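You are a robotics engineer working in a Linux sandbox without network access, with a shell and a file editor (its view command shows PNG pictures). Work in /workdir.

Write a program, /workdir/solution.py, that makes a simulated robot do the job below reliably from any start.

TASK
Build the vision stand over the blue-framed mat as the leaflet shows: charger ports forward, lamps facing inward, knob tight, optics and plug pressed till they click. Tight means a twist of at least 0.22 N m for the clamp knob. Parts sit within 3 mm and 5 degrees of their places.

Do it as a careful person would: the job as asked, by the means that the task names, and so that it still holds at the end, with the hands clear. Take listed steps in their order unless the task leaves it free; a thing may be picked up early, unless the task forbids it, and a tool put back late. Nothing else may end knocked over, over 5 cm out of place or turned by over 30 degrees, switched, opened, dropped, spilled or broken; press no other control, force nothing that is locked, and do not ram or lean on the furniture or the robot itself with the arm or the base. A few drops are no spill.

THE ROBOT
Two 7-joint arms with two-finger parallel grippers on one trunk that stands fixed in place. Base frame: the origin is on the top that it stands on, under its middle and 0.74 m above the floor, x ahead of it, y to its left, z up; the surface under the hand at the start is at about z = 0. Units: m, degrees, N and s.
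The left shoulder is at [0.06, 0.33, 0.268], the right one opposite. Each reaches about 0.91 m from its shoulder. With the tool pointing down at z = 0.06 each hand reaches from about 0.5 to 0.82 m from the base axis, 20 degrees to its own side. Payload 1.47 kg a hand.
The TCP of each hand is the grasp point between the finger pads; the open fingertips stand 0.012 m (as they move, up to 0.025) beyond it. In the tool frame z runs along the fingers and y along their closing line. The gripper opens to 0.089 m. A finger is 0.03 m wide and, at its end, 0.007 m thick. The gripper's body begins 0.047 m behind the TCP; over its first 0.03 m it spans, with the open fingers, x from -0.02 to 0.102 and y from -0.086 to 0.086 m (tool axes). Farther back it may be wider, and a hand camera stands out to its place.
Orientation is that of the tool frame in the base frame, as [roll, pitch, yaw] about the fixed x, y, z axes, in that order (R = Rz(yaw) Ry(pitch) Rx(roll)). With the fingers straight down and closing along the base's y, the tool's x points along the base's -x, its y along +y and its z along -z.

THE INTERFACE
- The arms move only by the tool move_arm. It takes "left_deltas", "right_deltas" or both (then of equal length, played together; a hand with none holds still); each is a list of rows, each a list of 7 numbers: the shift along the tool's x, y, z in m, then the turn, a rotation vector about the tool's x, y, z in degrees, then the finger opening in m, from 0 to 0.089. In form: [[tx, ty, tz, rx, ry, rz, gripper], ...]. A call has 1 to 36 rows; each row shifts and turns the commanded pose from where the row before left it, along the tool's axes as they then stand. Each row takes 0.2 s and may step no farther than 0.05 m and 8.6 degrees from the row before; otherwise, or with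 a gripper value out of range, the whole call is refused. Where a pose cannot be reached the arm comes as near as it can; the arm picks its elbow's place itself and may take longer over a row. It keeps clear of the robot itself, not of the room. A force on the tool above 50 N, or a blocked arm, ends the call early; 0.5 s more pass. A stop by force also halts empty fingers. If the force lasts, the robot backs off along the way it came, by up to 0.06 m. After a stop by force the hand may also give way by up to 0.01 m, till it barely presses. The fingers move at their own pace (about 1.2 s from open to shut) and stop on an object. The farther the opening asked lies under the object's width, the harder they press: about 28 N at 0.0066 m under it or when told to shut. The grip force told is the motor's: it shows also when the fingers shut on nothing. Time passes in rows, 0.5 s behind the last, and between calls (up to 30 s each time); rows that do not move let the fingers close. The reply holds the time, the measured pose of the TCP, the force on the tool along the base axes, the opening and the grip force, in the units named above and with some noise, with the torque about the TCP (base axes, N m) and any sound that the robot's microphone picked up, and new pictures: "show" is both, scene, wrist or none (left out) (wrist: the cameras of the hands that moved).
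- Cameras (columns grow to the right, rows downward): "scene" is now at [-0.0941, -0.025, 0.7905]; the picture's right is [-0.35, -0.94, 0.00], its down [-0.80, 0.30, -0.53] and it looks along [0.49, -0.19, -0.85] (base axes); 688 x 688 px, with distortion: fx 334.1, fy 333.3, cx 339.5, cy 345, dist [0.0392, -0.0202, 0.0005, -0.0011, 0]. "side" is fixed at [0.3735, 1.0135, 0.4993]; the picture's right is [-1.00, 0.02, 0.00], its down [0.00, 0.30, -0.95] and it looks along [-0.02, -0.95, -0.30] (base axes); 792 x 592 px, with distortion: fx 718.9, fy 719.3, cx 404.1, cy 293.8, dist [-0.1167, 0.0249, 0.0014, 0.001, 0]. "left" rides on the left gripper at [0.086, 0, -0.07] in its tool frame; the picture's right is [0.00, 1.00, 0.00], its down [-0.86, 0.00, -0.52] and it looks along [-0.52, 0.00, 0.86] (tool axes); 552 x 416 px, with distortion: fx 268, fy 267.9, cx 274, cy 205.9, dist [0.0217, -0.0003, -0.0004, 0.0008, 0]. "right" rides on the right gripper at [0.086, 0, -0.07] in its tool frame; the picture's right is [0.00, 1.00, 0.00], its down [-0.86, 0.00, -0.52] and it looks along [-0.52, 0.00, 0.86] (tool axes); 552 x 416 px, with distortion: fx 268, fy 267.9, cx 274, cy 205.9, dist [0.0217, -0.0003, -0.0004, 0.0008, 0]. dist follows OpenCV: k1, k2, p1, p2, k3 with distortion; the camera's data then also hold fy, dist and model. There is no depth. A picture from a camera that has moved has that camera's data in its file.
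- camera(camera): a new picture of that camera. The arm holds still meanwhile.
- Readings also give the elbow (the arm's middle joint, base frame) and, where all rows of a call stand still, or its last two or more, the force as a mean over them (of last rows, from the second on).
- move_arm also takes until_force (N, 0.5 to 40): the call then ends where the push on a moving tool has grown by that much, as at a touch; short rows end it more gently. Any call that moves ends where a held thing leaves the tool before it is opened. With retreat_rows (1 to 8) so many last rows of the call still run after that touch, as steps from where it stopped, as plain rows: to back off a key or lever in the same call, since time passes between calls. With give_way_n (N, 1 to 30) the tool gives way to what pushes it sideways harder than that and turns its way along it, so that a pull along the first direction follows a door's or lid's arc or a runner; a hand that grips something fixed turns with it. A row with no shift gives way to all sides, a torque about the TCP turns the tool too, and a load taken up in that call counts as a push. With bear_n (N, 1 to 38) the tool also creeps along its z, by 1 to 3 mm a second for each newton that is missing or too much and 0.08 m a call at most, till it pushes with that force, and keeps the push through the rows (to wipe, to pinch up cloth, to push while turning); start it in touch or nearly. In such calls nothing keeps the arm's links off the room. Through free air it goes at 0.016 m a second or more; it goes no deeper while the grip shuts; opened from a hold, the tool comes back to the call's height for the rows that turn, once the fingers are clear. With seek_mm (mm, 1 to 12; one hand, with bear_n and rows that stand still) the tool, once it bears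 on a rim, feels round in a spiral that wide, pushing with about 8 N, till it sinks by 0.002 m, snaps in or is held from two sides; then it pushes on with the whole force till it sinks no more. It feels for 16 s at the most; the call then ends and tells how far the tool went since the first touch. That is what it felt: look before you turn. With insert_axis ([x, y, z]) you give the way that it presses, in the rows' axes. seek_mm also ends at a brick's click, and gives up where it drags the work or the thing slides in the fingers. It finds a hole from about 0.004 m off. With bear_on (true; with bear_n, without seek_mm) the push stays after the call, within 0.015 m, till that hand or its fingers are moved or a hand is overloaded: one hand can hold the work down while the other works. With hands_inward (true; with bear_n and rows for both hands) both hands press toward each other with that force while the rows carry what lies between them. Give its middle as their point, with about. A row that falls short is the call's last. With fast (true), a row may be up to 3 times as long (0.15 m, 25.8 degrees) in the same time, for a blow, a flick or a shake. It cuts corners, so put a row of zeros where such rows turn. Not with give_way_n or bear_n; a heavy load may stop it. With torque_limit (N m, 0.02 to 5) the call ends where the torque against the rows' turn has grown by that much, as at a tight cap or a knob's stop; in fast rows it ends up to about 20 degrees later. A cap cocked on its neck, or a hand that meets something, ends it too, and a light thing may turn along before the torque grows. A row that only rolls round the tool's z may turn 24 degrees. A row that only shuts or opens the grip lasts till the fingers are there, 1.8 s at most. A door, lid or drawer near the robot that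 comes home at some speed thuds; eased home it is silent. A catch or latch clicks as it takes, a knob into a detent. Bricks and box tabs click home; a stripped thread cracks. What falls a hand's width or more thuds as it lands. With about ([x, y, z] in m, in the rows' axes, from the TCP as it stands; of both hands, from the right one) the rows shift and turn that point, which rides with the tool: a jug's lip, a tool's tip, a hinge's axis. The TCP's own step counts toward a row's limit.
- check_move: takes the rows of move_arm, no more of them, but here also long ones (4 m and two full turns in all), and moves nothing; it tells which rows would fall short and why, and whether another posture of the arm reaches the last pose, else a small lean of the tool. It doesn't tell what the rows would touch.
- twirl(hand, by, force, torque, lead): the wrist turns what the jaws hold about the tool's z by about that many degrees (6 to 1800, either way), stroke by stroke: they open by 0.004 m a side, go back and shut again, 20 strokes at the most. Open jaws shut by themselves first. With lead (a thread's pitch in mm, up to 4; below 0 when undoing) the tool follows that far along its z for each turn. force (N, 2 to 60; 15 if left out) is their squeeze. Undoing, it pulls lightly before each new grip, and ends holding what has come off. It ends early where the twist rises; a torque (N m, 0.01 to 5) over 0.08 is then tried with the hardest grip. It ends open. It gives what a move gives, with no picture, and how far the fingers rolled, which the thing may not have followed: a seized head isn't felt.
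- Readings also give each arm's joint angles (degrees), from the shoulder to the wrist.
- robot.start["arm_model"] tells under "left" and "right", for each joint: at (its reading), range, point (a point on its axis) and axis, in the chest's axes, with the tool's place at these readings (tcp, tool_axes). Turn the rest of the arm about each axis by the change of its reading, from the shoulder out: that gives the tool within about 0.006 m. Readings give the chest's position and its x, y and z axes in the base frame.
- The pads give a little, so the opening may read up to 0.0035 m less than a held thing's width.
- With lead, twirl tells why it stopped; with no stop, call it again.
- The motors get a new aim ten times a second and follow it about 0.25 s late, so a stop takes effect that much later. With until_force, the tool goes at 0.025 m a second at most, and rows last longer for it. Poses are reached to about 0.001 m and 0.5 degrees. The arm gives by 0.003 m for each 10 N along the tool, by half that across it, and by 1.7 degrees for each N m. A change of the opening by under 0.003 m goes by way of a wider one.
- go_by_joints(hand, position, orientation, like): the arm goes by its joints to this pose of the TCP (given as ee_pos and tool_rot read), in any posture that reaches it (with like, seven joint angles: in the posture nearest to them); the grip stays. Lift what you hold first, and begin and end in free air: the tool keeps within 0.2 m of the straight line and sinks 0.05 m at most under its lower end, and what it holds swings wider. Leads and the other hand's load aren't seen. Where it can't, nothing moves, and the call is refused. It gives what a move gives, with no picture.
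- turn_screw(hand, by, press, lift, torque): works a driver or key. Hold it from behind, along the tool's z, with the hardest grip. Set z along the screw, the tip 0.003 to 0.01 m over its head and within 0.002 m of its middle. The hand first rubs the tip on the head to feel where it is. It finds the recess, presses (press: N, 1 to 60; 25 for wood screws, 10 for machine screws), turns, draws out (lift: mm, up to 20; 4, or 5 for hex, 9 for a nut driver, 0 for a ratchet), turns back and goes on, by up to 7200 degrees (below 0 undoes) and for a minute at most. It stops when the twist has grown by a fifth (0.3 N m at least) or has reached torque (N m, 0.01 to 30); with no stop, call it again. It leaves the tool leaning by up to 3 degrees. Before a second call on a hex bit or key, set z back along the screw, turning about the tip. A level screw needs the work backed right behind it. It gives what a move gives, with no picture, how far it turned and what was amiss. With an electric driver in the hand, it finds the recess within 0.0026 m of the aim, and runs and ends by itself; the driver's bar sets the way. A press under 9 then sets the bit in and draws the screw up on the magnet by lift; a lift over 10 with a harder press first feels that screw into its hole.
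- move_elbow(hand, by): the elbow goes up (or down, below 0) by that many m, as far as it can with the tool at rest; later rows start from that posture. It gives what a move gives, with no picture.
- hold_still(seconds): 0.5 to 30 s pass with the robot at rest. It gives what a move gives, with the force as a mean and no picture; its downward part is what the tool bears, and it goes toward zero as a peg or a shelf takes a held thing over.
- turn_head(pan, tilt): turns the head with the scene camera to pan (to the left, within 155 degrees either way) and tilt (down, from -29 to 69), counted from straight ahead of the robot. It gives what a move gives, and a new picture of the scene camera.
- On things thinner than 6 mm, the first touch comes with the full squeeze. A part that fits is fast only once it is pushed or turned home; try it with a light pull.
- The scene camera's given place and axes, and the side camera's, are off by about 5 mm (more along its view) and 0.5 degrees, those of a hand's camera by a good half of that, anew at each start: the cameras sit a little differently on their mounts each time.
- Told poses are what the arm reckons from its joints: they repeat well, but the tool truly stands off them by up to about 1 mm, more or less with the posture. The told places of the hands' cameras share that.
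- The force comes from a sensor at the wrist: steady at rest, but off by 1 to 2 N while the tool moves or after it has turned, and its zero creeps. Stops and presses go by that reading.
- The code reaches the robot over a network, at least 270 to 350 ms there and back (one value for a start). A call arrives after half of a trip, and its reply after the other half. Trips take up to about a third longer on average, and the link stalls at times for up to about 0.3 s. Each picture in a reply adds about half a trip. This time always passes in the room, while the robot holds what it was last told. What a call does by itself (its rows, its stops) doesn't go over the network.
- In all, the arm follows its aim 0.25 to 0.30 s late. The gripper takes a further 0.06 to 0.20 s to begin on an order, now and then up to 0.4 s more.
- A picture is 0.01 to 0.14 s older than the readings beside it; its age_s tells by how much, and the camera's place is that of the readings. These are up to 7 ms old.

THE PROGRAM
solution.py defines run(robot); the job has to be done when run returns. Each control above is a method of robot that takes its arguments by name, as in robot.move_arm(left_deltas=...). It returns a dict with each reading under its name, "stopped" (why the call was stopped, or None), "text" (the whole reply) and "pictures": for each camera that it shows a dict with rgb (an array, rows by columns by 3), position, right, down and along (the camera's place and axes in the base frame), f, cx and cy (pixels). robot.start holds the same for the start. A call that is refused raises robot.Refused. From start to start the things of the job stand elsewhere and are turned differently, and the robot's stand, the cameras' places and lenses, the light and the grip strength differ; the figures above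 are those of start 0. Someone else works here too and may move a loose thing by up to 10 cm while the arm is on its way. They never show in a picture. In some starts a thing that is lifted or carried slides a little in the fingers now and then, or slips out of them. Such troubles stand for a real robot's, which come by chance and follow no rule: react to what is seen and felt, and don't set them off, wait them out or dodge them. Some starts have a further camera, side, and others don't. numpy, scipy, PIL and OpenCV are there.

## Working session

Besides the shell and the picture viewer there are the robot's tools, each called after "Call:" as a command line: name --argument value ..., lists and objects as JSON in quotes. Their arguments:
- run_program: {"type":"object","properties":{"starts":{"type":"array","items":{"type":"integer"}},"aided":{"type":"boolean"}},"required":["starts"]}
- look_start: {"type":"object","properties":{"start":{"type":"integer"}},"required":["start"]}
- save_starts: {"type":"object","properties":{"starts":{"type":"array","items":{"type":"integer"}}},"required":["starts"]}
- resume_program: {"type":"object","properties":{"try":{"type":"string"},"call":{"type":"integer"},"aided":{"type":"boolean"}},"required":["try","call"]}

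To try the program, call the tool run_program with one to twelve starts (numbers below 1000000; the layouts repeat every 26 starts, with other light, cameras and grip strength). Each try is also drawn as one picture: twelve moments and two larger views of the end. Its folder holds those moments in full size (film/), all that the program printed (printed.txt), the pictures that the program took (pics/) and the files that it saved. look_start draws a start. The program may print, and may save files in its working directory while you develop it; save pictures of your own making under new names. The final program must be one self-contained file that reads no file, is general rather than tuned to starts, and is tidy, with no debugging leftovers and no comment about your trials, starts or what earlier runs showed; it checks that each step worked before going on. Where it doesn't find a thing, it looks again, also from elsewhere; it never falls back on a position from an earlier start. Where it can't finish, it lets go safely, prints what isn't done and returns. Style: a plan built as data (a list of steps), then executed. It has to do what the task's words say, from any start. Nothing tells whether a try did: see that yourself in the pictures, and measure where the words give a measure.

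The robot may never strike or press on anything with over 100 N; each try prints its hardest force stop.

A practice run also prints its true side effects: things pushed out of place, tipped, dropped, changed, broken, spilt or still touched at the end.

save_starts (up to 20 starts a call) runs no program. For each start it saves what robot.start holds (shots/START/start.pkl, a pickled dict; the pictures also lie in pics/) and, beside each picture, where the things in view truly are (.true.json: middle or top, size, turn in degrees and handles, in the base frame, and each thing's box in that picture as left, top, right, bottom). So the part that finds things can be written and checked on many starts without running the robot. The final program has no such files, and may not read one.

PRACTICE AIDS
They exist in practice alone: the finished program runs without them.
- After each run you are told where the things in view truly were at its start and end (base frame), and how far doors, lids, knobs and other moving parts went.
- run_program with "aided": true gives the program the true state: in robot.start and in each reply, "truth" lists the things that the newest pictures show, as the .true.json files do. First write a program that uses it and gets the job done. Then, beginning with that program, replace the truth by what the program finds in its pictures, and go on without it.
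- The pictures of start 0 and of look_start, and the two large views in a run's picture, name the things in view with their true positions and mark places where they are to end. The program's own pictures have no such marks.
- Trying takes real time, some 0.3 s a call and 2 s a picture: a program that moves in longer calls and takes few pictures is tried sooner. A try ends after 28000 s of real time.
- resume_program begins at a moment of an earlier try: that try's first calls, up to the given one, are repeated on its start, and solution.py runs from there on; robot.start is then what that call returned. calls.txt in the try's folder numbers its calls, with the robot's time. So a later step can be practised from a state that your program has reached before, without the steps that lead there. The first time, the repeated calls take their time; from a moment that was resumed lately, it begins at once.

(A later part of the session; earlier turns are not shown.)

```bash
cd /workdir && cat src/35_parts.py src/36_kit.py src/40_picture.py
```

```text
# ---------------------------------------------------------------- the kit

DECK = 16 * MM
PEG_HOLES = {'black': (62, -62), 'yellow': (62, 62), 'green': (-62, -62), 'red': (-62, 62)}
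PLATE = Shape(
    Prism((239.6, 219.6), -16, -0.5, 'grey', (25, 0), 5),
    Prism((112, 112), -0.2, 0, 'blue'), Prism((68, 68), -0.2, 0),
    *(rod(20.8, -0.2, 0, colour, at) for colour, at in PEG_HOLES.items()),
    *(rod(9, -13, 0, at=at) for at in PEG_HOLES.values()),
    Prism((17.2, 11.2), -13, -0.5, at=(0, 93)), Prism((17.2, 11.2), -13, -0.5, at=(0, -93)),
    Prism((47.6, 53.6), -0.5, 41.5, 'dark', (113, 0)), Prism((31, 31), -0.5, 40, at=(113, 0)),
    Prism((34, 34), 39.5, 41.5, at=(113, 0)),
    rod(6, -0.5, 4.5, 'any', (18, 0)), rod(6, -0.5, 4.5, 'any', (-18, 0)), spacing=3)

# The furniture of the workplace, in the base plate's frame: x away from the robot, origin on the mat.
LEAFLET = Shape(Prism((300, 424), -30, 0, 'any'), spacing=5)
RACK = Shape(Prism((240, 88), 0, 14, 'any', corner=5), spacing=4)
FURNITURE = [
    (RACK, shift(-0.005, 0.19, -DECK)),
    (LEAFLET, shift(0.208, 0, -DECK) @ turn(EY, -58) @ shift(0.15)),
    (Shape(Prism((60, 400), 0, 130, 'any'), spacing=8), shift(0.335, 0, -DECK)),
    (Shape(Prism((130, 300), 0, 60, 'any', (-120, 50)), Prism((180, 400), 0, 70, 'any'),
           Prism((130, 360), 0, 180, 'any', (20, 20)), Prism((80, 360), 0, 320, 'any', (50, 20)), spacing=8),
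     shift(0.3, 0.59, -DECK)),
]
WALL = shift(0.41)
TABLE_LOW, TABLE_HIGH = np.array([-0.39, -0.335]), np.array([0.39, 0.48])


@dataclass(eq=False)
class Kind:
    """A kind of part. Its shape stands on z = 0, turned as it is in the finished stand."""
    name: str
    colour: str
    sides: int  # In how many turns about its upright axis it is the same; 0 if it is round.
    handle: Prism  # Where the pads may bear on it.
    shape: Shape

    @cached_property
    def patch(self):
        """The points that show the kind's colour."""
        points, normals, colours = self.shape.skin
        return points[(colours == self.colour) & (normals[:, 2] > -0.5)]

    def attitudes(self, tilts):
        """Rotations that cover the ways in which the part can lie at these tilts."""
        step = 15 if self.shape.radius > 0.035 else 30
        period = 360 // self.sides if self.sides else 1
        return np.array([turn(EZ, yaw) @ turn(EY, tilt) @ turn(EZ, roll) for tilt in tilts
                         for yaw in range(0, 360 if tilt % 180 else period, step)
                         for roll in range(0, period if tilt % 180 else 1, 30)])


PEGS = {colour: Kind(f'{colour} peg', colour, 0, rod(16, 12, 29.5), Shape(
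    rod(8, 0, 12, 'grey'), rod(16, 12, 29.5, colour), spacing=1.5)) for colour in PEG_HOLES}
NEST = Kind('part nest', 'dark', 2, Prism((62, 60), 0, 16), Shape(
    Prism((62, 60), 0, 16, 'dark'), Prism((53, 55), 8, 16), rod(8.2, 0, 8, at=(18, 0)), rod(8.2, 0, 8, at=(-18, 0))))
CHARGER = Kind('charger', 'white', 1, Prism((50, 52), 4, 30, corner=7), Shape(
    Prism((50, 52), 0, 4, 'any', corner=7), Prism((50, 52), 4, 26.5, 'blue', corner=7),
    Prism((50, 52), 26.5, 30, 'white', corner=7),
    prints=[Prism((6, 30), 29, 31, 'line', (3, 0)), Prism((4, 16), 29, 31, 'line', (-7, 0)),
            *(Prism((2, 8), 6, 21, 'grey', (-25, y)) for y in (-10, 10))]))
LAMP = Kind('side lamp', 'orange', 1, Prism((54, 16), 40.3, 63.7, corner=1.5), Shape(
    Prism((16, 10), 0, 12, 'any'), Prism((20, 14), 12, 40.3, 'dark', corner=1),
    Prism((54, 15.8), 40.3, 63.7, 'orange', corner=1.5), Prism((47, 0.4), 43.7, 60.3, 'grey', (0, 8.1))))
COLUMN = Kind('column', 'line', 4, Prism((30, 30), 100, 129.7), Shape(
    Prism((30, 30), 0, 129.7, 'grey'), Prism((30.2, 6), 2, 128, 'line'), Prism((6, 30.2), 2, 128, 'line'),
    Prism((20, 20), 129.7, 146.5, 'grey'), rod(7.6, 146.5, 168.5, 'any')))
BOOM = Kind('camera arm', 'blue', 1, Prism((40, 39.4), 0, 11.2, at=(-40, 0)), Shape(
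    Prism((65.4, 65.4), 0, 11.2, 'blue', (-113, 0)), Prism((61, 39.2), 0, 11.2, 'blue', (-50, 0)),
    Prism((39.4, 39.4), 0, 18.2, 'blue'), rod(51.6, 0, 11.2, at=(-113, 0)), rod(12.4, 0, 11.2, at=(-48, 0)),
    Prism((21.8, 21.8), 0, 18.2)))
COLLAR = Kind('clamp collar', 'brass', 0, rod(26, 0, 10), Shape(
    rod(26, 0, 10, 'brass'), rod(9.2, 0, 10), rod(12.6, 9, 10), spacing=1.5))
KNOB = Kind('clamp knob', 'red', 0, rod(34, 5, 22), Shape(
    rod(28, 0, 5, 'red'), rod(34, 5, 22, 'red'), rod(8.6, 0, 22), spacing=1.5))
PIN = Kind('purple pin', 'purple', 0, rod(17, 16, 37.5), Shape(
    rod(12, 0, 16, 'brass'), rod(17, 16, 24, 'purple'), rod(17, 24, 29, 'brass'), rod(17, 29, 37.5, 'purple'),
    spacing=1.5))
RING = Kind('ring light', 'white', 0, rod(58, 15.5, 27), Shape(
    rod(50, 0, 15.5, 'grey'), rod(58, 15.5, 18.5, 'grey'), rod(58, 18.5, 24, 'dark'), rod(58, 24, 27, 'white'),
    rod(31, 0, 27)))
LENS = Kind('lens', 'dark', 0, rod(36, 22, 36), Shape(
    rod(30, 0, 12, 'dark'), rod(30, 12, 14.5, 'grey'), rod(30, 14.5, 22, 'dark'), rod(36, 22, 36, 'dark'),
    rod(25, 36, 41.7, 'grey')))
CAMERA = Kind('camera', 'yellow', 0, rod(44, 6, 37), Shape(
    rod(44, 0, 6, 'dark'), rod(44, 6, 14, 'yellow'), rod(44, 14, 18, 'dark'), rod(44, 18, 37, 'yellow'),
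    rod(11.5, 25, 37), rod(26, 0, 6)))
PLUG = Kind('radio plug', 'green', 0, rod(14, 19, 33), Shape(
    rod(10, 0, 9, 'grey'), rod(16, 9, 19, 'grey'), rod(14, 19, 33, 'green'), rod(10.4, 33, 35, 'green'), spacing=1.5))
# The kinds whose outline does not tell which way round they are.
TWO_FACED = NEST, CHARGER, LAMP


# ---------------------------------------------------------------- the plan

@dataclass(eq=False)
class Step:
    """One step of the leaflet: a part goes straight down to its seat on its host."""
    kind: Kind
    host: Kind | None  # None is the base plate.
    seat: tuple  # x, y and z in mm, then the turn in degrees, in the host's frame.
    depth: float  # How many mm above its seat the part can first meet the host.
    finish: str = 'rest'

    def goal(self, host):
        return host.T @ pose(np.array(self.seat[:3]) * MM) @ turn(EZ, self.seat[3])


PLAN = [
    *(Step(PEGS[colour], None, (*hole, -12, 0), 12) for colour, hole in PEG_HOLES.items()),
    Step(NEST, None, (0, 0, 0, 0), 4.5),
    Step(CHARGER, NEST, (0, 0, 8, 0), 8),
    Step(LAMP, None, (0, 93, -12, 180), 12),
    Step(LAMP, None, (0, -93, -12, 0), 12),
    Step(COLUMN, None, (113, 0, 0, 0), 41.5),
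    Step(BOOM, COLUMN, (0, 0, 130, 0), 17),
    Step(COLLAR, COLUMN, (0, 0, 149, 0), 20),
    Step(KNOB, COLUMN, (0, 0, 159, 0), 10, 'screw'),
    Step(PIN, BOOM, (-48, 0, -4, 0), 16, 'click'),
    Step(RING, BOOM, (-113, 0, -3.5, 0), 15.5),
    Step(LENS, RING, (0, 0, 5, 0), 22, 'click'),
    Step(CAMERA, LENS, (0, 0, 36, 0), 6, 'click'),
    Step(PLUG, CAMERA, (0, 0, 28, 0), 9, 'click'),
]
KIT = [step.kind for step in PLAN]


# ---------------------------------------------------------------- pictures

HUES = {'red': (-12, 7), 'orange': (13, 28), 'brass': (31, 47), 'yellow': (39, 58),
        'green': (105, 145), 'blue': (210, 245), 'purple': (260, 290)}
COLOURS = [*HUES, 'dark', 'white', 'grey', 'line', 'black', 'thing']
GAMMA = 2.2


def ramp(value, zero, one):
    return np.clip((value - zero) / (one - zero), 0, 1)


def camera_pose(data):
    axes = np.array([data['right'], data['down'], data['along']]).T
    return pose(data['position'], Rotation.from_matrix(axes).as_matrix())


@dataclass(eq=False)
class Mount:
    """How far a camera truly sits from its told place, in its own axes."""
    error: np.ndarray = field(default_factory=pose)


class Picture:
    """An undistorted picture, with its camera and the pieces of the robot that may block it."""

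    def __init__(self, data, mount, spheres=np.zeros((0, 4)), fingers=None):
        self.K = np.array([[data['f'], 0, data['cx']], [0, data.get('fy', data['f']), data['cy']], [0, 0, 1]])
        self.size = data['rgb'].shape[1::-1]
        lookup = cv2.initUndistortRectifyMap(self.K, np.array(data.get('dist', [0] * 5), float), None,
                                             self.K, self.size, cv2.CV_32FC1)
        self.rgb = cv2.remap(np.asarray(data['rgb'], np.uint8), *lookup, cv2.INTER_CUBIC,
                             borderMode=cv2.BORDER_REPLICATE)
        self.told = camera_pose(data)
        self.mount, self.spheres, self.fingers = mount, spheres, fingers

    @property
    def T(self):
        return self.told @ self.mount.error

    @property
    def eye(self):
        return self.T[:3, 3]

    def project(self, points, T=np.eye(4)):
        """Pixels of points that are given in the frame T."""
        seen = apply(inverse(self.T) @ T, points) @ self.K.T
        return seen[..., :2] / np.maximum(seen[..., 2:], 1e-6)

    def rays(self, pixels):
        return unit(np.insert(pixels, 2, 1.0, -1) @ np.linalg.inv(self.K).T) @ self.T[:3, :3].T

    def within(self, pixels, border=3):
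        return np.all((pixels > border) & (pixels < np.array(self.size) - 1 - border), -1)

    def pixel_size(self, point):
        return np.linalg.norm(point - self.eye) / self.K[0, 0]

    @staticmethod
    def sample(image, pixels):
        """The image's values at an array (rows, columns, 2) of pixels."""
        return cv2.remap(image, np.clip(pixels, -9, 9999).astype(np.float32), None, cv2.INTER_LINEAR)

    @cached_property
    def open_view(self):
        """1 where no piece of the robot is in the way, else 0."""
        cell = 4
        pixels = np.stack(np.meshgrid(*(np.arange(0, n, cell) + 1.5 for n in self.size)), -1)
        rays = self.rays(pixels.reshape(-1, 2))
        way, radius = self.spheres[:, :3] - self.eye, self.spheres[:, 3] + 2 * MM
        ahead = rays @ way.T
        blocked = np.any((ahead > 0) & (np.sum(way ** 2, 1) - ahead ** 2 < radius ** 2), 1)
        if self.fingers:
            blocked |= self.fingers.hides(self.eye + 0.2 * rays, self.eye, 1.5 * MM)
        clear = (~blocked).reshape(pixels.shape[:2]).astype(np.uint8)
        return cv2.resize(clear, None, fx=cell, fy=cell, interpolation=cv2.INTER_NEAREST)

    def shows(self, points, bodies=(), masked=True):
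        """Which of the points lie in the picture, hidden neither by the robot nor by the bodies.

        Unless masked, points that lie in front of the fingers count as well.
        """
        pixels = self.project(points)
        seen = self.within(pixels)
        columns, rows = pixels[seen].astype(int).T
        seen[seen] = self.open_view[rows, columns] > 0 if masked else ~self.fingers.hides(points[seen], self.eye, MM)
        for body in bodies:
            if seen.any():
                seen[seen] = ~body.hides(points[seen], self.eye, -0.7 * MM)
        return seen

    @cached_property
    def smooth(self):
        return cv2.GaussianBlur(self.rgb.astype(np.float32), (0, 0), 0.7)

    @cached_property
    def light(self):
        """The picture in linear light, in which a blurred edge keeps its place."""
        return cv2.GaussianBlur((self.rgb / np.float32(255)) ** GAMMA, (0, 0), 0.6)

    @cached_property
    def colours(self):
        """For each of COLOURS, how well each pixel matches it, from 0 to 1."""
        value = self.smooth.max(2)
        plain = (np.ptp(self.smooth, axis=2) < 0.2 * value) & (value > 50) & (value < 240) & (self.open_view > 0)
        sample = self.smooth[plain][::7] if plain.sum() > 500 else np.full((1, 3), 150.0)
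        rgb = (self.smooth / np.median(sample / sample.mean(1, keepdims=True), 0)).astype(np.float32)
        value = rgb.max(2)
        hue = cv2.cvtColor(rgb, cv2.COLOR_RGB2HSV)[..., 0]
        vivid = ramp(np.ptp(rgb, axis=2) / (value + 20), 0.18, 0.34)
        maps = [vivid * ramp(abs(wrap(hue - (a + b) / 2)) - (b - a) / 2, 4, 0) for a, b in HUES.values()]
        usual = cv2.medianBlur(np.where(plain, value, np.median(sample)).clip(1, 255).astype(np.uint8), 101)

        def around(operation, reach):
            window = 2 * int(reach * self.K[0, 0] * max(-self.T[2, 2], 0.6) / max(self.eye[2], 0.1)) + 1
            return cv2.morphologyEx(value, operation, np.ones((window, window), np.uint8)) + 1

        dark = ramp(value / np.minimum(usual, around(cv2.MORPH_CLOSE, 0.04)), 0.68, 0.5)
        white = ramp(value / np.maximum(usual, around(cv2.MORPH_OPEN, 0.04)), 1.08, 1.22)
        line = ramp(value / around(cv2.MORPH_CLOSE, 0.008), 0.85, 0.7)
        black = dark * ramp(value / around(cv2.MORPH_CLOSE, 0.015), 0.75, 0.55)
        maps += [(1 - vivid) * share for share in (dark, white, 1 - 0.8 * dark, line, black)]
        return np.array(maps + [np.maximum(vivid, black)], np.float16)

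    @cached_property
    def grain(self):
        """Which way the edges run near each pixel, as a complex number at twice their angle."""
        dx, dy = (cv2.Sobel(self.smooth, cv2.CV_32F, *order) / 4 for order in ((1, 0), (0, 1)))
        squares = np.sum((dy - 1j * dx) ** 2, 2) / (self.smooth.max(2) + 25) ** 2
        return ndimage.gaussian_filter(squares, 0.9) / (ndimage.gaussian_filter(abs(squares), 0.9) + 0.006)

    def edges_along(self, pixels, normals, reach):
        """Search along each normal in half pixels: how far off the edge at each step is, and its contrast."""
        steps = np.arange(-reach - 1.5, reach + 1.51, 0.5)
        line = pixels[:, None] + steps[:, None] * normals[:, None]
        left, middle, right = (self.sample(self.light, line + k * (normals @ [[0, 1], [-1, 0]])[:, None])
                               for k in (-1, 0, 1))
        profile = (left + middle + right) / 3
        slope = np.linalg.norm(profile[:, 4:] - profile[:, :-4], axis=2)
        before, here, after = slope[:, :-2], slope[:, 1:-1], slope[:, 2:]
        aligned = ramp(np.linalg.norm(right - left, axis=2)[:, 3:-3] / (here + 1e-6), 0.8, 0.4)
        shown = profile ** (1 / GAMMA)
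        contrast = np.linalg.norm(shown[:, 5:-1] - shown[:, 1:-5], axis=2) / (shown[:, 3:-3].max(2) + 0.1)
        bend = np.minimum(before - 2 * here + after, -1e-9)
        return (steps[3:-3] + np.clip(0.25 * (before - after) / bend, -0.25, 0.25),
                contrast * aligned * (here >= before) * (here > after))


# ---------------------------------------------------------------- fitting shapes to edges

class Match:
    """A body's edge points, paired with the nearest edges in one picture."""

    def __init__(self, body, picture, reach, others=(), masked=True):
        points, tangents, bounding, colours = body.shape.edges(apply(inverse(body.T), picture.eye))
        pixels = picture.project(points, body.T)
        along = picture.project(points + MM * tangents, body.T) - pixels
        seen = picture.shows(apply(body.T, points), others, masked)
        self.picture, self.points, self.bounding, self.colours = picture, points[seen], bounding[seen], colours[seen]
        self.pixels, self.normals = pixels[seen], unit(along[seen]) @ [[0, -1], [1, 0]]
        self.length = np.minimum(np.linalg.norm(along[seen], axis=1) * body.shape.spacing / MM, 4) / 4
        self.length *= np.where(self.bounding, 1, 0.5)
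        offsets = contrasts = np.zeros((0, 1))
        if seen.any():
            offsets, contrasts = picture.edges_along(self.pixels, self.normals, reach)
        best = np.arange(len(offsets)), np.argmax(np.sqrt(contrasts) * np.exp(-0.7 * (offsets / reach) ** 2), 1)
        self.offset, self.contrast = offsets[best], contrasts[best]
        self.weights = self.length * ramp(self.contrast, 0.05, 0.35)
        self.strengths = self.length[:, None] * ramp(contrasts, 0.04, 0.4)

    def travel(self, T):
        """By how many pixels each point moves along its normal if the body goes to T."""
        return np.sum((self.picture.project(self.points, T) - self.pixels) * self.normals, 1)

    def misses(self, T):
        """By how many pixels each point misses its edge if the body stands at T."""
        return self.travel(T) - self.offset


def slopes(function, x):
    first = function(x)
    return first, np.array([(function(x + 1e-5 * way) - first) / 1e-5 for way in np.eye(len(x))]).T


def solve(misses, weights, start, spread, tolerance):
    """Robust least squares, with each unknown drawn toward zero within its spread."""
    x, spread = np.array(start, float), np.array(spread, float)
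    first, J = slopes(misses, x)
    change = np.zeros(len(x))
    for _ in range(8):
        w = weights / (1 + ((first + J @ change) / tolerance) ** 2) ** 2
        change = -np.linalg.solve(J.T * w @ J + np.diag(spread ** -2), J.T * w @ first + x / spread ** 2)
    return x + change


def sweep(travel, strengths, spread):
    """The small step, of many that are tried, that lays the points on the strongest edges."""
    _, J = slopes(travel, np.zeros(len(spread)))
    random, best = np.random.default_rng(0), np.zeros((1, len(spread)))
    for scale, blur in ((1, 3), (0.4, 2), (0.15, 1.5)):
        table = ndimage.gaussian_filter1d(np.pad(strengths, ((0, 0), (9, 9))), blur)
        steps = np.r_[best, random.choice(best, 300) + scale * spread * random.normal(size=(300, len(spread)))]
        columns = np.clip(2 * J @ steps.T + table.shape[1] / 2, 0, table.shape[1] - 1).astype(int)
        scores = np.take_along_axis(table, columns, 1).sum(0) * (1 - 0.02 * np.sum((steps / spread) ** 2, 1))
        best = steps[np.argsort(-scores, kind='stable')[:6]]
    return best[0]


def fit(body, pictures, spread, others=(), reaches=(3, 2, 2), search=0, axes=np.eye(3), masked=True):
    """The pose at which the body's edges meet those in the pictures, after a search that many pixels wide.

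    The spread tells how far it may go: mm along, then degrees about, each of the axes.
    """
    spread = np.r_[np.array(spread[:3]) * MM, np.radians(spread[3:])] + 1e-9
    pivot = pose(body.middle, axes)

    def moved(x):
        return pivot @ nudge(x) @ inverse(pivot) @ body.T

    x = np.zeros(6)
    if search:
        matches = [Match(body, picture, search, others, masked) for picture in pictures]
        x = sweep(lambda x: np.concatenate([m.travel(moved(x)) for m in matches]),
                  np.vstack([m.strengths.reshape(-1, 4 * search + 1) for m in matches]), spread)
    for reach in reaches:
        matches = [Match(Body(body.shape, moved(x)), picture, reach, others, masked) for picture in pictures]
        x = solve(lambda x: np.concatenate([m.misses(moved(x)) for m in matches]),
                  np.concatenate([m.weights for m in matches]), x, spread, 0.6 * reach)
    return moved(x)


def edge_support(body, pictures, others=(), masked=True):
    """The share of the body's outline along which the pictures show an edge; each of its colours has a say."""
    pieces = []
    for picture in pictures:
        match, near = Match(body, picture, 3, others, masked), max(1, 0.8 * MM / picture.pixel_size(body.middle))
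        pieces.append((match.length * match.bounding, match.colours,
                       ramp(abs(match.offset), near + 1, near) * ramp(match.contrast, 0.04, 0.16)))
    length, colours, found = map(np.concatenate, zip(*pieces))
    groups = length * (colours == np.unique(colours)[:, None])
    say = groups.sum(1) ** 0.7
    shares = (groups @ found + 1) / (groups.sum(1) + 2)
    return np.exp((say @ np.log(shares) - 1) / (say.sum() + 0.3))
```

```bash
cd /workdir && cat src/45_search.py src/46_find.py
```

```text
# ---------------------------------------------------------------- finding shapes by colour

def directions(count):
    """Unit vectors spread evenly over the sphere."""
    z = 1 - (2 * np.arange(count) + 1) / count
    angle = np.arange(count) * np.pi * (3 - np.sqrt(5))
    return np.c_[np.sqrt(1 - z * z) * np.cos(angle), np.sqrt(1 - z * z) * np.sin(angle), z]


def fair_picks(colours, count):
    """Indices spread over all points, of which those with a rare colour get more than their share."""
    weights = np.cumsum(np.sum(colours == colours[:, None], 1) ** -0.55)
    return np.searchsorted(weights, (np.arange(count) * 0.618034 + 0.1) % 1 * weights[-1])


class Stencil:
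    """Points on a shape that should show its colours, points beside it that should not, and its edges."""
    ways = directions(160)

    def __init__(self, shape):
        picks = fair_picks(shape.skin[2][::3], 90) * 3
        points, normals, colours = (values[picks] for values in shape.skin)
        rim, a, b, rim_colours = (values[fair_picks(shape.creases[3], 30)] for values in shape.creases)
        halo = np.r_[points[::2] + 3.5 * MM * normals[::2], rim + 2.5 * MM * (a + b)]
        halo_colours = np.r_[colours[::2], rim_colours]
        telling = ~np.isin(halo_colours, ('any', 'grey'))
        halo, halo_colours = halo[telling], halo_colours[telling]
        points, normals, colours = (values[colours != 'any'] for values in (points, normals, colours))
        self.middle, self.rim = points[colours != 'grey'].mean(0), thinned(shape.creases[0], 4 * MM)
        self.points = np.insert(np.r_[points, halo], 3, 1, 1).T.astype(np.float32)
        self.colours = np.array([COLOURS.index(name) for name in np.r_[colours, halo_colours]])
        groups = np.r_[colours, ['halo'] * len(halo)]
        self.groups = (groups[:, None] == np.r_[np.unique(colours), ['halo']]).astype(np.float32)
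        self.weights = np.array([np.r_[np.maximum(normals @ way - 0.1, 0) * ~shape.hides(points, 9 * way),
                                       ~shape.hides(halo - way, 9 * way, 1.5 * MM)]
                                 for way in self.ways], np.float32)
        self.edges = np.array([self.outline(shape, way) for way in self.ways], np.float32)

    @staticmethod
    def outline(shape, way):
        """Short pieces of the shape's outline as seen from that way, each as both its ends."""
        points, tangents, bounding, colours = shape.edges(9 * way)
        picks = np.flatnonzero(bounding)[fair_picks(colours[bounding], 44)]
        return np.insert(np.r_[points[picks], (points + MM * tangents)[picks]], 3, 1, 1).T

    @staticmethod
    def lookup(picture, poses, points):
        """Where the points fall in the picture, as complex numbers and as indices, and whether they show."""
        u, v, depth = np.moveaxis((picture.K @ inverse(picture.T)[:3] @ poses).astype(np.float32) @ points, 1, 0)
        (columns, rows), depth = picture.size, np.maximum(depth, 1e-3)
        u, v = u / depth + 0.5, v / depth + 0.5
        inside = (u > 1) & (u < columns) & (v > 1) & (v < rows)
        index = (v.astype(np.int32) * columns + u.astype(np.int32)) * inside
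        return u + 1j * v, index, inside & (picture.open_view.take(index) > 0)

    def match(self, poses, pictures):
        """How well the colours, and how well the edges, match at each of the poses (n, 4, 4), from 0 to 1."""
        middles = poses[:, :3, :3] @ self.middle + poses[:, :3, 3]
        matched, seen, expected = np.zeros((3, len(poses), self.groups.shape[1]))
        edges, edges_seen = 0, 1e-6
        for picture in pictures:
            way = np.einsum('nji,nj->ni', poses[:, :3, :3], picture.eye - middles)
            nearness, way = 1 / np.linalg.norm(way[0]), np.argmax(way @ self.ways.T, 1)
            _, index, shown = self.lookup(picture, poses, self.points)
            weights = self.weights[way] * shown
            expected = np.maximum(expected, nearness * (self.weights @ self.groups)[way])
            seen += nearness * (weights @ self.groups)
            index = index + self.colours * picture.open_view.size
            matched += nearness * (weights * picture.colours.take(index) @ self.groups)
            pixels, index, shown = (np.split(values, 2, 1) for values in self.lookup(picture, poses, self.edges[way]))
            along = pixels[1] - pixels[0] + 1e-6
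            agreement = ramp((picture.grain.take(index[0]) * along.conj() / along).real, 0.2, 0.85)
            edges += nearness * np.sum(shown[0] * agreement, 1)
            edges_seen += nearness * np.maximum(shown[0].sum(1), 8)
        share = matched / np.maximum(seen, 0.6 * expected + 1e-6)
        say = np.sqrt(expected[:, :-1]) + 1e-6
        inside = (np.sum(say * np.sqrt(share[:, :-1]), 1) / say.sum(1)) ** 2
        return inside * (1 - 0.8 * share[:, -1]), edges / edges_seen

    def scores(self, poses, pictures):
        colours, edges = self.match(poses, pictures)
        return np.sqrt(colours) * (0.1 + edges)

    def standing(self, poses, heights):
        """The poses, raised or lowered till the shape's lowest point is at these heights."""
        poses = poses.copy()
        poses[..., 2, 3] += heights - self.lowest(poses)
        return poses

    def lowest(self, poses):
        return poses[..., 2, 3] + (poses[..., 2, :3] @ self.rim.T).min(-1)

    def climb(self, poses, pictures, spread, rounds=6, tries=40):
        """Improve each pose by shrinking random steps; the spread is in mm and degrees."""
        random = np.random.default_rng(0)
        spread = np.r_[np.array(spread[:3]) * MM, np.radians(spread[3:])]
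        for shrink in 0.7 ** np.arange(rounds):
            steps = random.normal(size=(tries, 6)) * spread * shrink
            steps[0] = 0
            middles = poses[:, :3, :3] @ self.middle + poses[:, :3, 3]
            tried = np.repeat(poses[:, None], tries, 1)
            tried[..., :3, :3] = Rotation.from_rotvec(steps[:, 3:]).as_matrix() @ tried[..., :3, :3]
            tried[..., :3, 3] = middles[:, None] + steps[:, :3] - tried[..., :3, :3] @ self.middle
            tried = self.standing(tried, self.lowest(poses)[:, None] + steps[:, 2])
            scores = self.scores(tried.reshape(-1, 4, 4), pictures).reshape(len(poses), tries)
            poses = tried[np.arange(len(poses)), scores.argmax(1)]
        return poses, scores.max(1)


stencil_of = cache(Stencil)


def agreement(pictures, colour, heights, places, cell):
    """A grid round the places, and for each of its points the share of the pictures that show the colour there."""
    (x0, y0), (x1, y1) = places[:, :2].min(0) - 0.06, places[:, :2].max(0) + 0.06
    grid = np.moveaxis(np.mgrid[x0:x1:cell, y0:y1:cell, 0:1], 0, -1)[:, :, 0] + np.mean(heights) * EZ
    total = seen = 0
    for picture in pictures:
        layers = np.dstack([picture.open_view, picture.colours[COLOURS.index(colour)]]).astype(np.float32)
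        depth = (grid - picture.eye) @ picture.T[:3, 2]
        for height in heights:
            onto = picture.K @ inverse(picture.T)[:3] @ [[0, cell, x0], [cell, 0, y0], [0, 0, height], [0, 0, 1]]
            clear, shown = cv2.split(cv2.warpPerspective(layers, onto, depth.shape[::-1],
                                                         flags=cv2.INTER_LINEAR | cv2.WARP_INVERSE_MAP))
            clear = clear * (depth > 0.05) * ramp(depth, 1.1, 0.3)
            total, seen = total + clear * shown, seen + clear
    return grid, total / (seen + 0.3)


def among(points, places):
    return cKDTree(places[:, :2]).query(points[:, :2])[0] < 0.025


def find_clutter(pictures, places):
    """Points over the places at which most pictures show a thing of any kind."""
    layers = [agreement(pictures, 'thing', [height], places, 4 * MM) for height in np.arange(4 * MM, 0.05, 5 * MM)]
    points = np.vstack([grid[share > 0.72] for grid, share in layers])
    return points[among(points, places)]


def colour_spots(pictures, colour, heights, pattern, places):
    """Where among the places the pictures agree best on that pattern of points in that colour, at those heights."""
    cell = 3 * MM
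    grid, share = agreement(pictures, colour, heights, places, cell)
    blur = 1 + 0.7 * pattern[:, :2].std() / cell
    bins = (np.arange(-int(6 * blur), int(6 * blur) + 2) - 0.5) * cell
    kernel = ndimage.gaussian_filter(np.histogram2d(*pattern[:, :2].T, bins)[0], 0.7)
    kernel -= 0.9 * ndimage.gaussian_filter(kernel, blur)
    spots = cv2.filter2D(share ** 2, -1, kernel / kernel.clip(0).sum())
    peaks = (spots == ndimage.maximum_filter(spots, 5)) & (spots > 0.01)
    peaks = grid[peaks][np.argsort(-spots[peaks])]
    return peaks[among(peaks, places)]


def find_plate(pictures):
    """The base plate, found by its blue frame and coloured rings, or None."""
    points, _, colours = PLATE.skin
    spots = colour_spots(pictures, 'blue', [DECK], points[colours == 'blue'], lattice((0, -0.7), (0.8, 0.7), 0.03))[:4]
    if not len(spots):
        return None
    poses = np.array([pose(spot) @ turn(EZ, yaw) for spot in spots for yaw in range(0, 360, 15)])
    poses, scores = stencil_of(PLATE).climb(poses, pictures, (12, 12, 0, 0, 0, 8), rounds=8)
    return Body(PLATE, poses[scores.argmax()]) if scores.max() > 0.3 else None


LEAST_RATING, SURE = 0.2, 0.33


@dataclass(eq=False)
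class Part(Body):
    """A part as it was seen, how well the pictures bore it out, and those pictures."""
    kind: Kind
    rating: float = 1.0
    pictures: tuple = ()
    studied: bool = False

    @property
    def tilt(self):
        return float(angle_between(self.T[:3, 2], EZ))

    @property
    def top_side(self):
        """The normal, in the part's axes, of that side of it which is most nearly on top."""
        up = self.T[2, :3]
        return unit(up * (abs(up) == abs(up).max() if self.kind.sides or abs(up[2]) > 0.75 else [1, 1, 0]))

    @property
    def level(self):
        return angle_between(self.top_side, self.T[2, :3]) < 1

    def at(self, T):
        return replace(self, T=T)

    def off(self, T):
        """By what distance and angle the part is off that pose, as far as its symmetry lets one tell."""
        period = 360 / self.kind.sides if self.kind.sides else 1e-3
        spin = heading((inverse(T) @ self.T)[:, 0]) % period
        return (np.linalg.norm(self.middle - self.at(T).middle),
                max(angle_between(self.T[:3, 2], T[:3, 2]), min(spin, period - spin)))

    def collides(self, bodies):
        return any(np.mean(a.distance(b.cloud) < MM) > 0.3
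                   for body in self.beside(bodies, 0) for a, b in ((self, body), (body, self)))

    def hover(self, bodies):
        """How far the part would drop till it met the table or one of the bodies; below zero if sunk in."""
        points = self.cloud
        drops = np.arange(-5 * MM, points[:, 2].min(), 0.5 * MM)
        met = np.zeros(len(drops), bool)
        for body in self.beside(bodies, 0.01):
            met |= np.mean(body.distance(points - drops[:, None, None] * EZ) < 0, 1) > 0.01
        return drops[met][0] * (not met[0]) if met.any() else points[:, 2].min()


def best_views(points, pictures, others, count=5):
    """The nearest pictures that show most of the points."""
    points = points[::len(points) // 25 + 1]
    nearest = sorted(pictures, key=lambda picture: np.linalg.norm(picture.eye - points.mean(0)))
    return list(itertools.islice((p for p in nearest if p.shows(points, others).mean() > 0.4), count))


def rated(part, pictures, others):
    colour = stencil_of(part.shape).match(part.T[None], pictures)[0][0]
    edges = edge_support(part, pictures, others)
    sunk = [-body.distance(part.cloud).min() for body in part.beside(others, 0)
            if part.tilt > 1 or body.shape is not RACK]
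    rests = ramp(max([abs(part.hover(others))] + sunk), 6 * MM, 2 * MM)
    return replace(part, rating=np.sqrt(colour) * edges * rests, pictures=tuple(pictures))


def levelled(part):
    """The part turned about its middle till its top side is level."""
    up = part.T[2, :3]
    square = turn(unit(np.cross(part.top_side, up)), angle_between(part.top_side, up))
    return part.at(part.T @ pose(part.shape.middle) @ square @ pose(-part.shape.middle))


def settle(part, pictures, others):
    """The part's pose made exact by the edges in the pictures that show it best."""
    def resting(part):
        return part.at(shift(z=-part.hover(others)) @ part.T)

    pictures, others = best_views(part.cloud, pictures, others), part.beside(others, 0.12)
    options = [replace(part, rating=0.0)]
    if len(pictures) > 1:
        if part.tilt > 1:
            part = part.at(fit(part, pictures, (2, 2, 2, 9, 9, 9), others, (4, 3, 2, 2), search=8))
            options.append(rated(part, pictures, others))
            part = levelled(part)
        part = resting(part.at(fit(part, pictures, (3, 3, 3, 0, 0, 7), others, (3,), search=10)))
        options.append(rated(part.at(fit(part, pictures, (3, 3, 0.3, 0, 0, 8), others)), pictures, others))
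    return max(options, key=lambda option: option.rating * (1 if option.level else 0.8))


def paint_match(part, pictures, others):
    """How well all that the pictures show of the part has the right colour, from 0 to 1."""
    points, normals, colours = (values[part.shape.skin[2] != 'any'] for values in part.shape.skin)
    points, normals = apply(part.T, points), normals @ part.T[:3, :3].T
    layers = np.array([COLOURS.index(colour) for colour in colours])
    matched = total = 0
    for picture in pictures:
        weights = np.sum(unit(picture.eye - points) * normals, 1) - 0.15
        seen = np.flatnonzero(weights > 0)
        seen = seen[picture.shows(points[seen], others + [part])]
        columns, rows = np.round(picture.project(points[seen])).astype(int).T
        matched += weights[seen] @ picture.colours[layers[seen], rows, columns]
        total += weights[seen].sum()
    return matched / (total + 1)


def oriented(part, pictures, others):
    """The part in that quarter turn about its own axis which suits its edges and its prints best."""
    if part.kind not in TWO_FACED:
        return part
    pictures, others = best_views(part.cloud, pictures, others), part.beside(others, 0.12)
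    turns = [part]
    if np.ptp((part.shape.high - part.shape.low)[:2]) < 5 * MM:
        turns.append(settle(part.at(part.T @ turn(EZ, 90)), pictures, others))
    options = [(edge_support(turned, pictures, others), turned.at(turned.T @ turn(EZ, half)))
               for turned in turns for half in (0, 180)]
    return max(options, key=lambda option: option[0] + 3 * paint_match(option[1], pictures, others))[1]


def supports(point, bodies):
    """The heights at which a part near the point may rest."""
    raised = any(body.distance(np.r_[point[:2], DECK / 2][None])[0] < 5 * MM for body in bodies)
    return (0, DECK / 3, DECK) if raised else (0,)


def sightings(kind, pictures, places, others, upright):
    """The best guesses at where a part of this kind stands upright, or lies in some other way."""
    stencil, middle, size = stencil_of(kind.shape), kind.patch.mean(0), np.ptp(kind.patch, axis=0)
    attitudes = kind.attitudes([0] if upright else [50, 90, 120, 180]) @ pose(-middle)
    pattern = np.vstack([apply(T, kind.patch[::len(attitudes)]) for T in attitudes])
    reach = 2 * MM + size.max() / 10
    offsets = lattice((-reach, -reach), (reach + MM, reach + MM), reach / (1 + reach // 0.006)) if upright else [0]
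    spots = []
    for support in (0, DECK):
        heights = support + (middle[2] if upright else size.min() / 2)
        heights = heights + size[2] * (np.linspace(-0.4, 0.4, 6) if upright and size[2] > 0.05 else np.zeros(1))
        some = colour_spots(pictures, kind.colour, heights, pattern, places)
        spots.extend(some[np.all([body.distance(some) > 2 * MM for body in others], 0)][:14 if upright else 8])
    starts = []
    for spot in thinned(np.reshape(spots, (-1, 3)), 0.012):
        if near := best_views(spot + 4 * MM * directions(9), pictures, others, 4):
            poses = np.vstack([stencil.standing(pose(spot + offset) @ attitudes, support)
                               for offset in offsets for support in supports(spot, others)])
            scores = stencil.scores(poses, near)
            starts.append((scores.max(), poses[np.argsort(-scores)[:3 if upright else 8]], near))
    spread = (3, 3, 1.5, 0, 0, 8) if upright else (2.5, 2.5, 0.7, 9, 9, 14)
    guesses = [guess for _, poses, near in sorted(starts, key=lambda start: -start[0])[:7]
               for guess in zip(*stencil.climb(poses, near, spread, rounds=7, tries=30))]
    found = []
    for T, score in sorted(guesses, key=lambda guess: -guess[1]):
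        part = Part(kind.shape, T, kind)
        twins = sum(np.linalg.norm(part.middle - other.middle) < 0.01 for other in found)
        if score > 0.3 and len(found) < 5 and twins < 2 and not part.collides(others):
            found.append(settle(part, pictures, others))
    return found


def find_parts(kinds, pictures, places, others, mistakes=()):
    """The parts of these kinds that the pictures show at the places, apart from the other bodies.

    A guess counts for less where an earlier one has turned out to be a mistake.
    """
    def guess(kind, others, upright):
        for part in sightings(kind, pictures, places, others, upright):
            doubts = sum(old.kind is kind and part.off(old.T)[0] < 8 * MM for old in mistakes)
            yield replace(part, rating=part.rating * 0.75 ** doubts)

    def choose(least):
        chosen = []
        for part in sorted(guesses, key=lambda part: -part.rating * (1 if part.tilt < 1 else 0.8)):
            wanted = kinds.count(part.kind) > sum(other.kind is part.kind for other in chosen)
            if wanted and part.rating > least and not part.collides(chosen):
                chosen.append(part)
        return chosen

    guesses = [part for kind in Counter(kinds) for part in guess(kind, others, True)]
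    sure = choose(0.55)
    for kind in Counter(kinds) - Counter(part.kind for part in sure):
        guesses += [*guess(kind, others + sure, False), *(guess(kind, others + sure, True) if sure else ())]
    return choose(LEAST_RATING)
```

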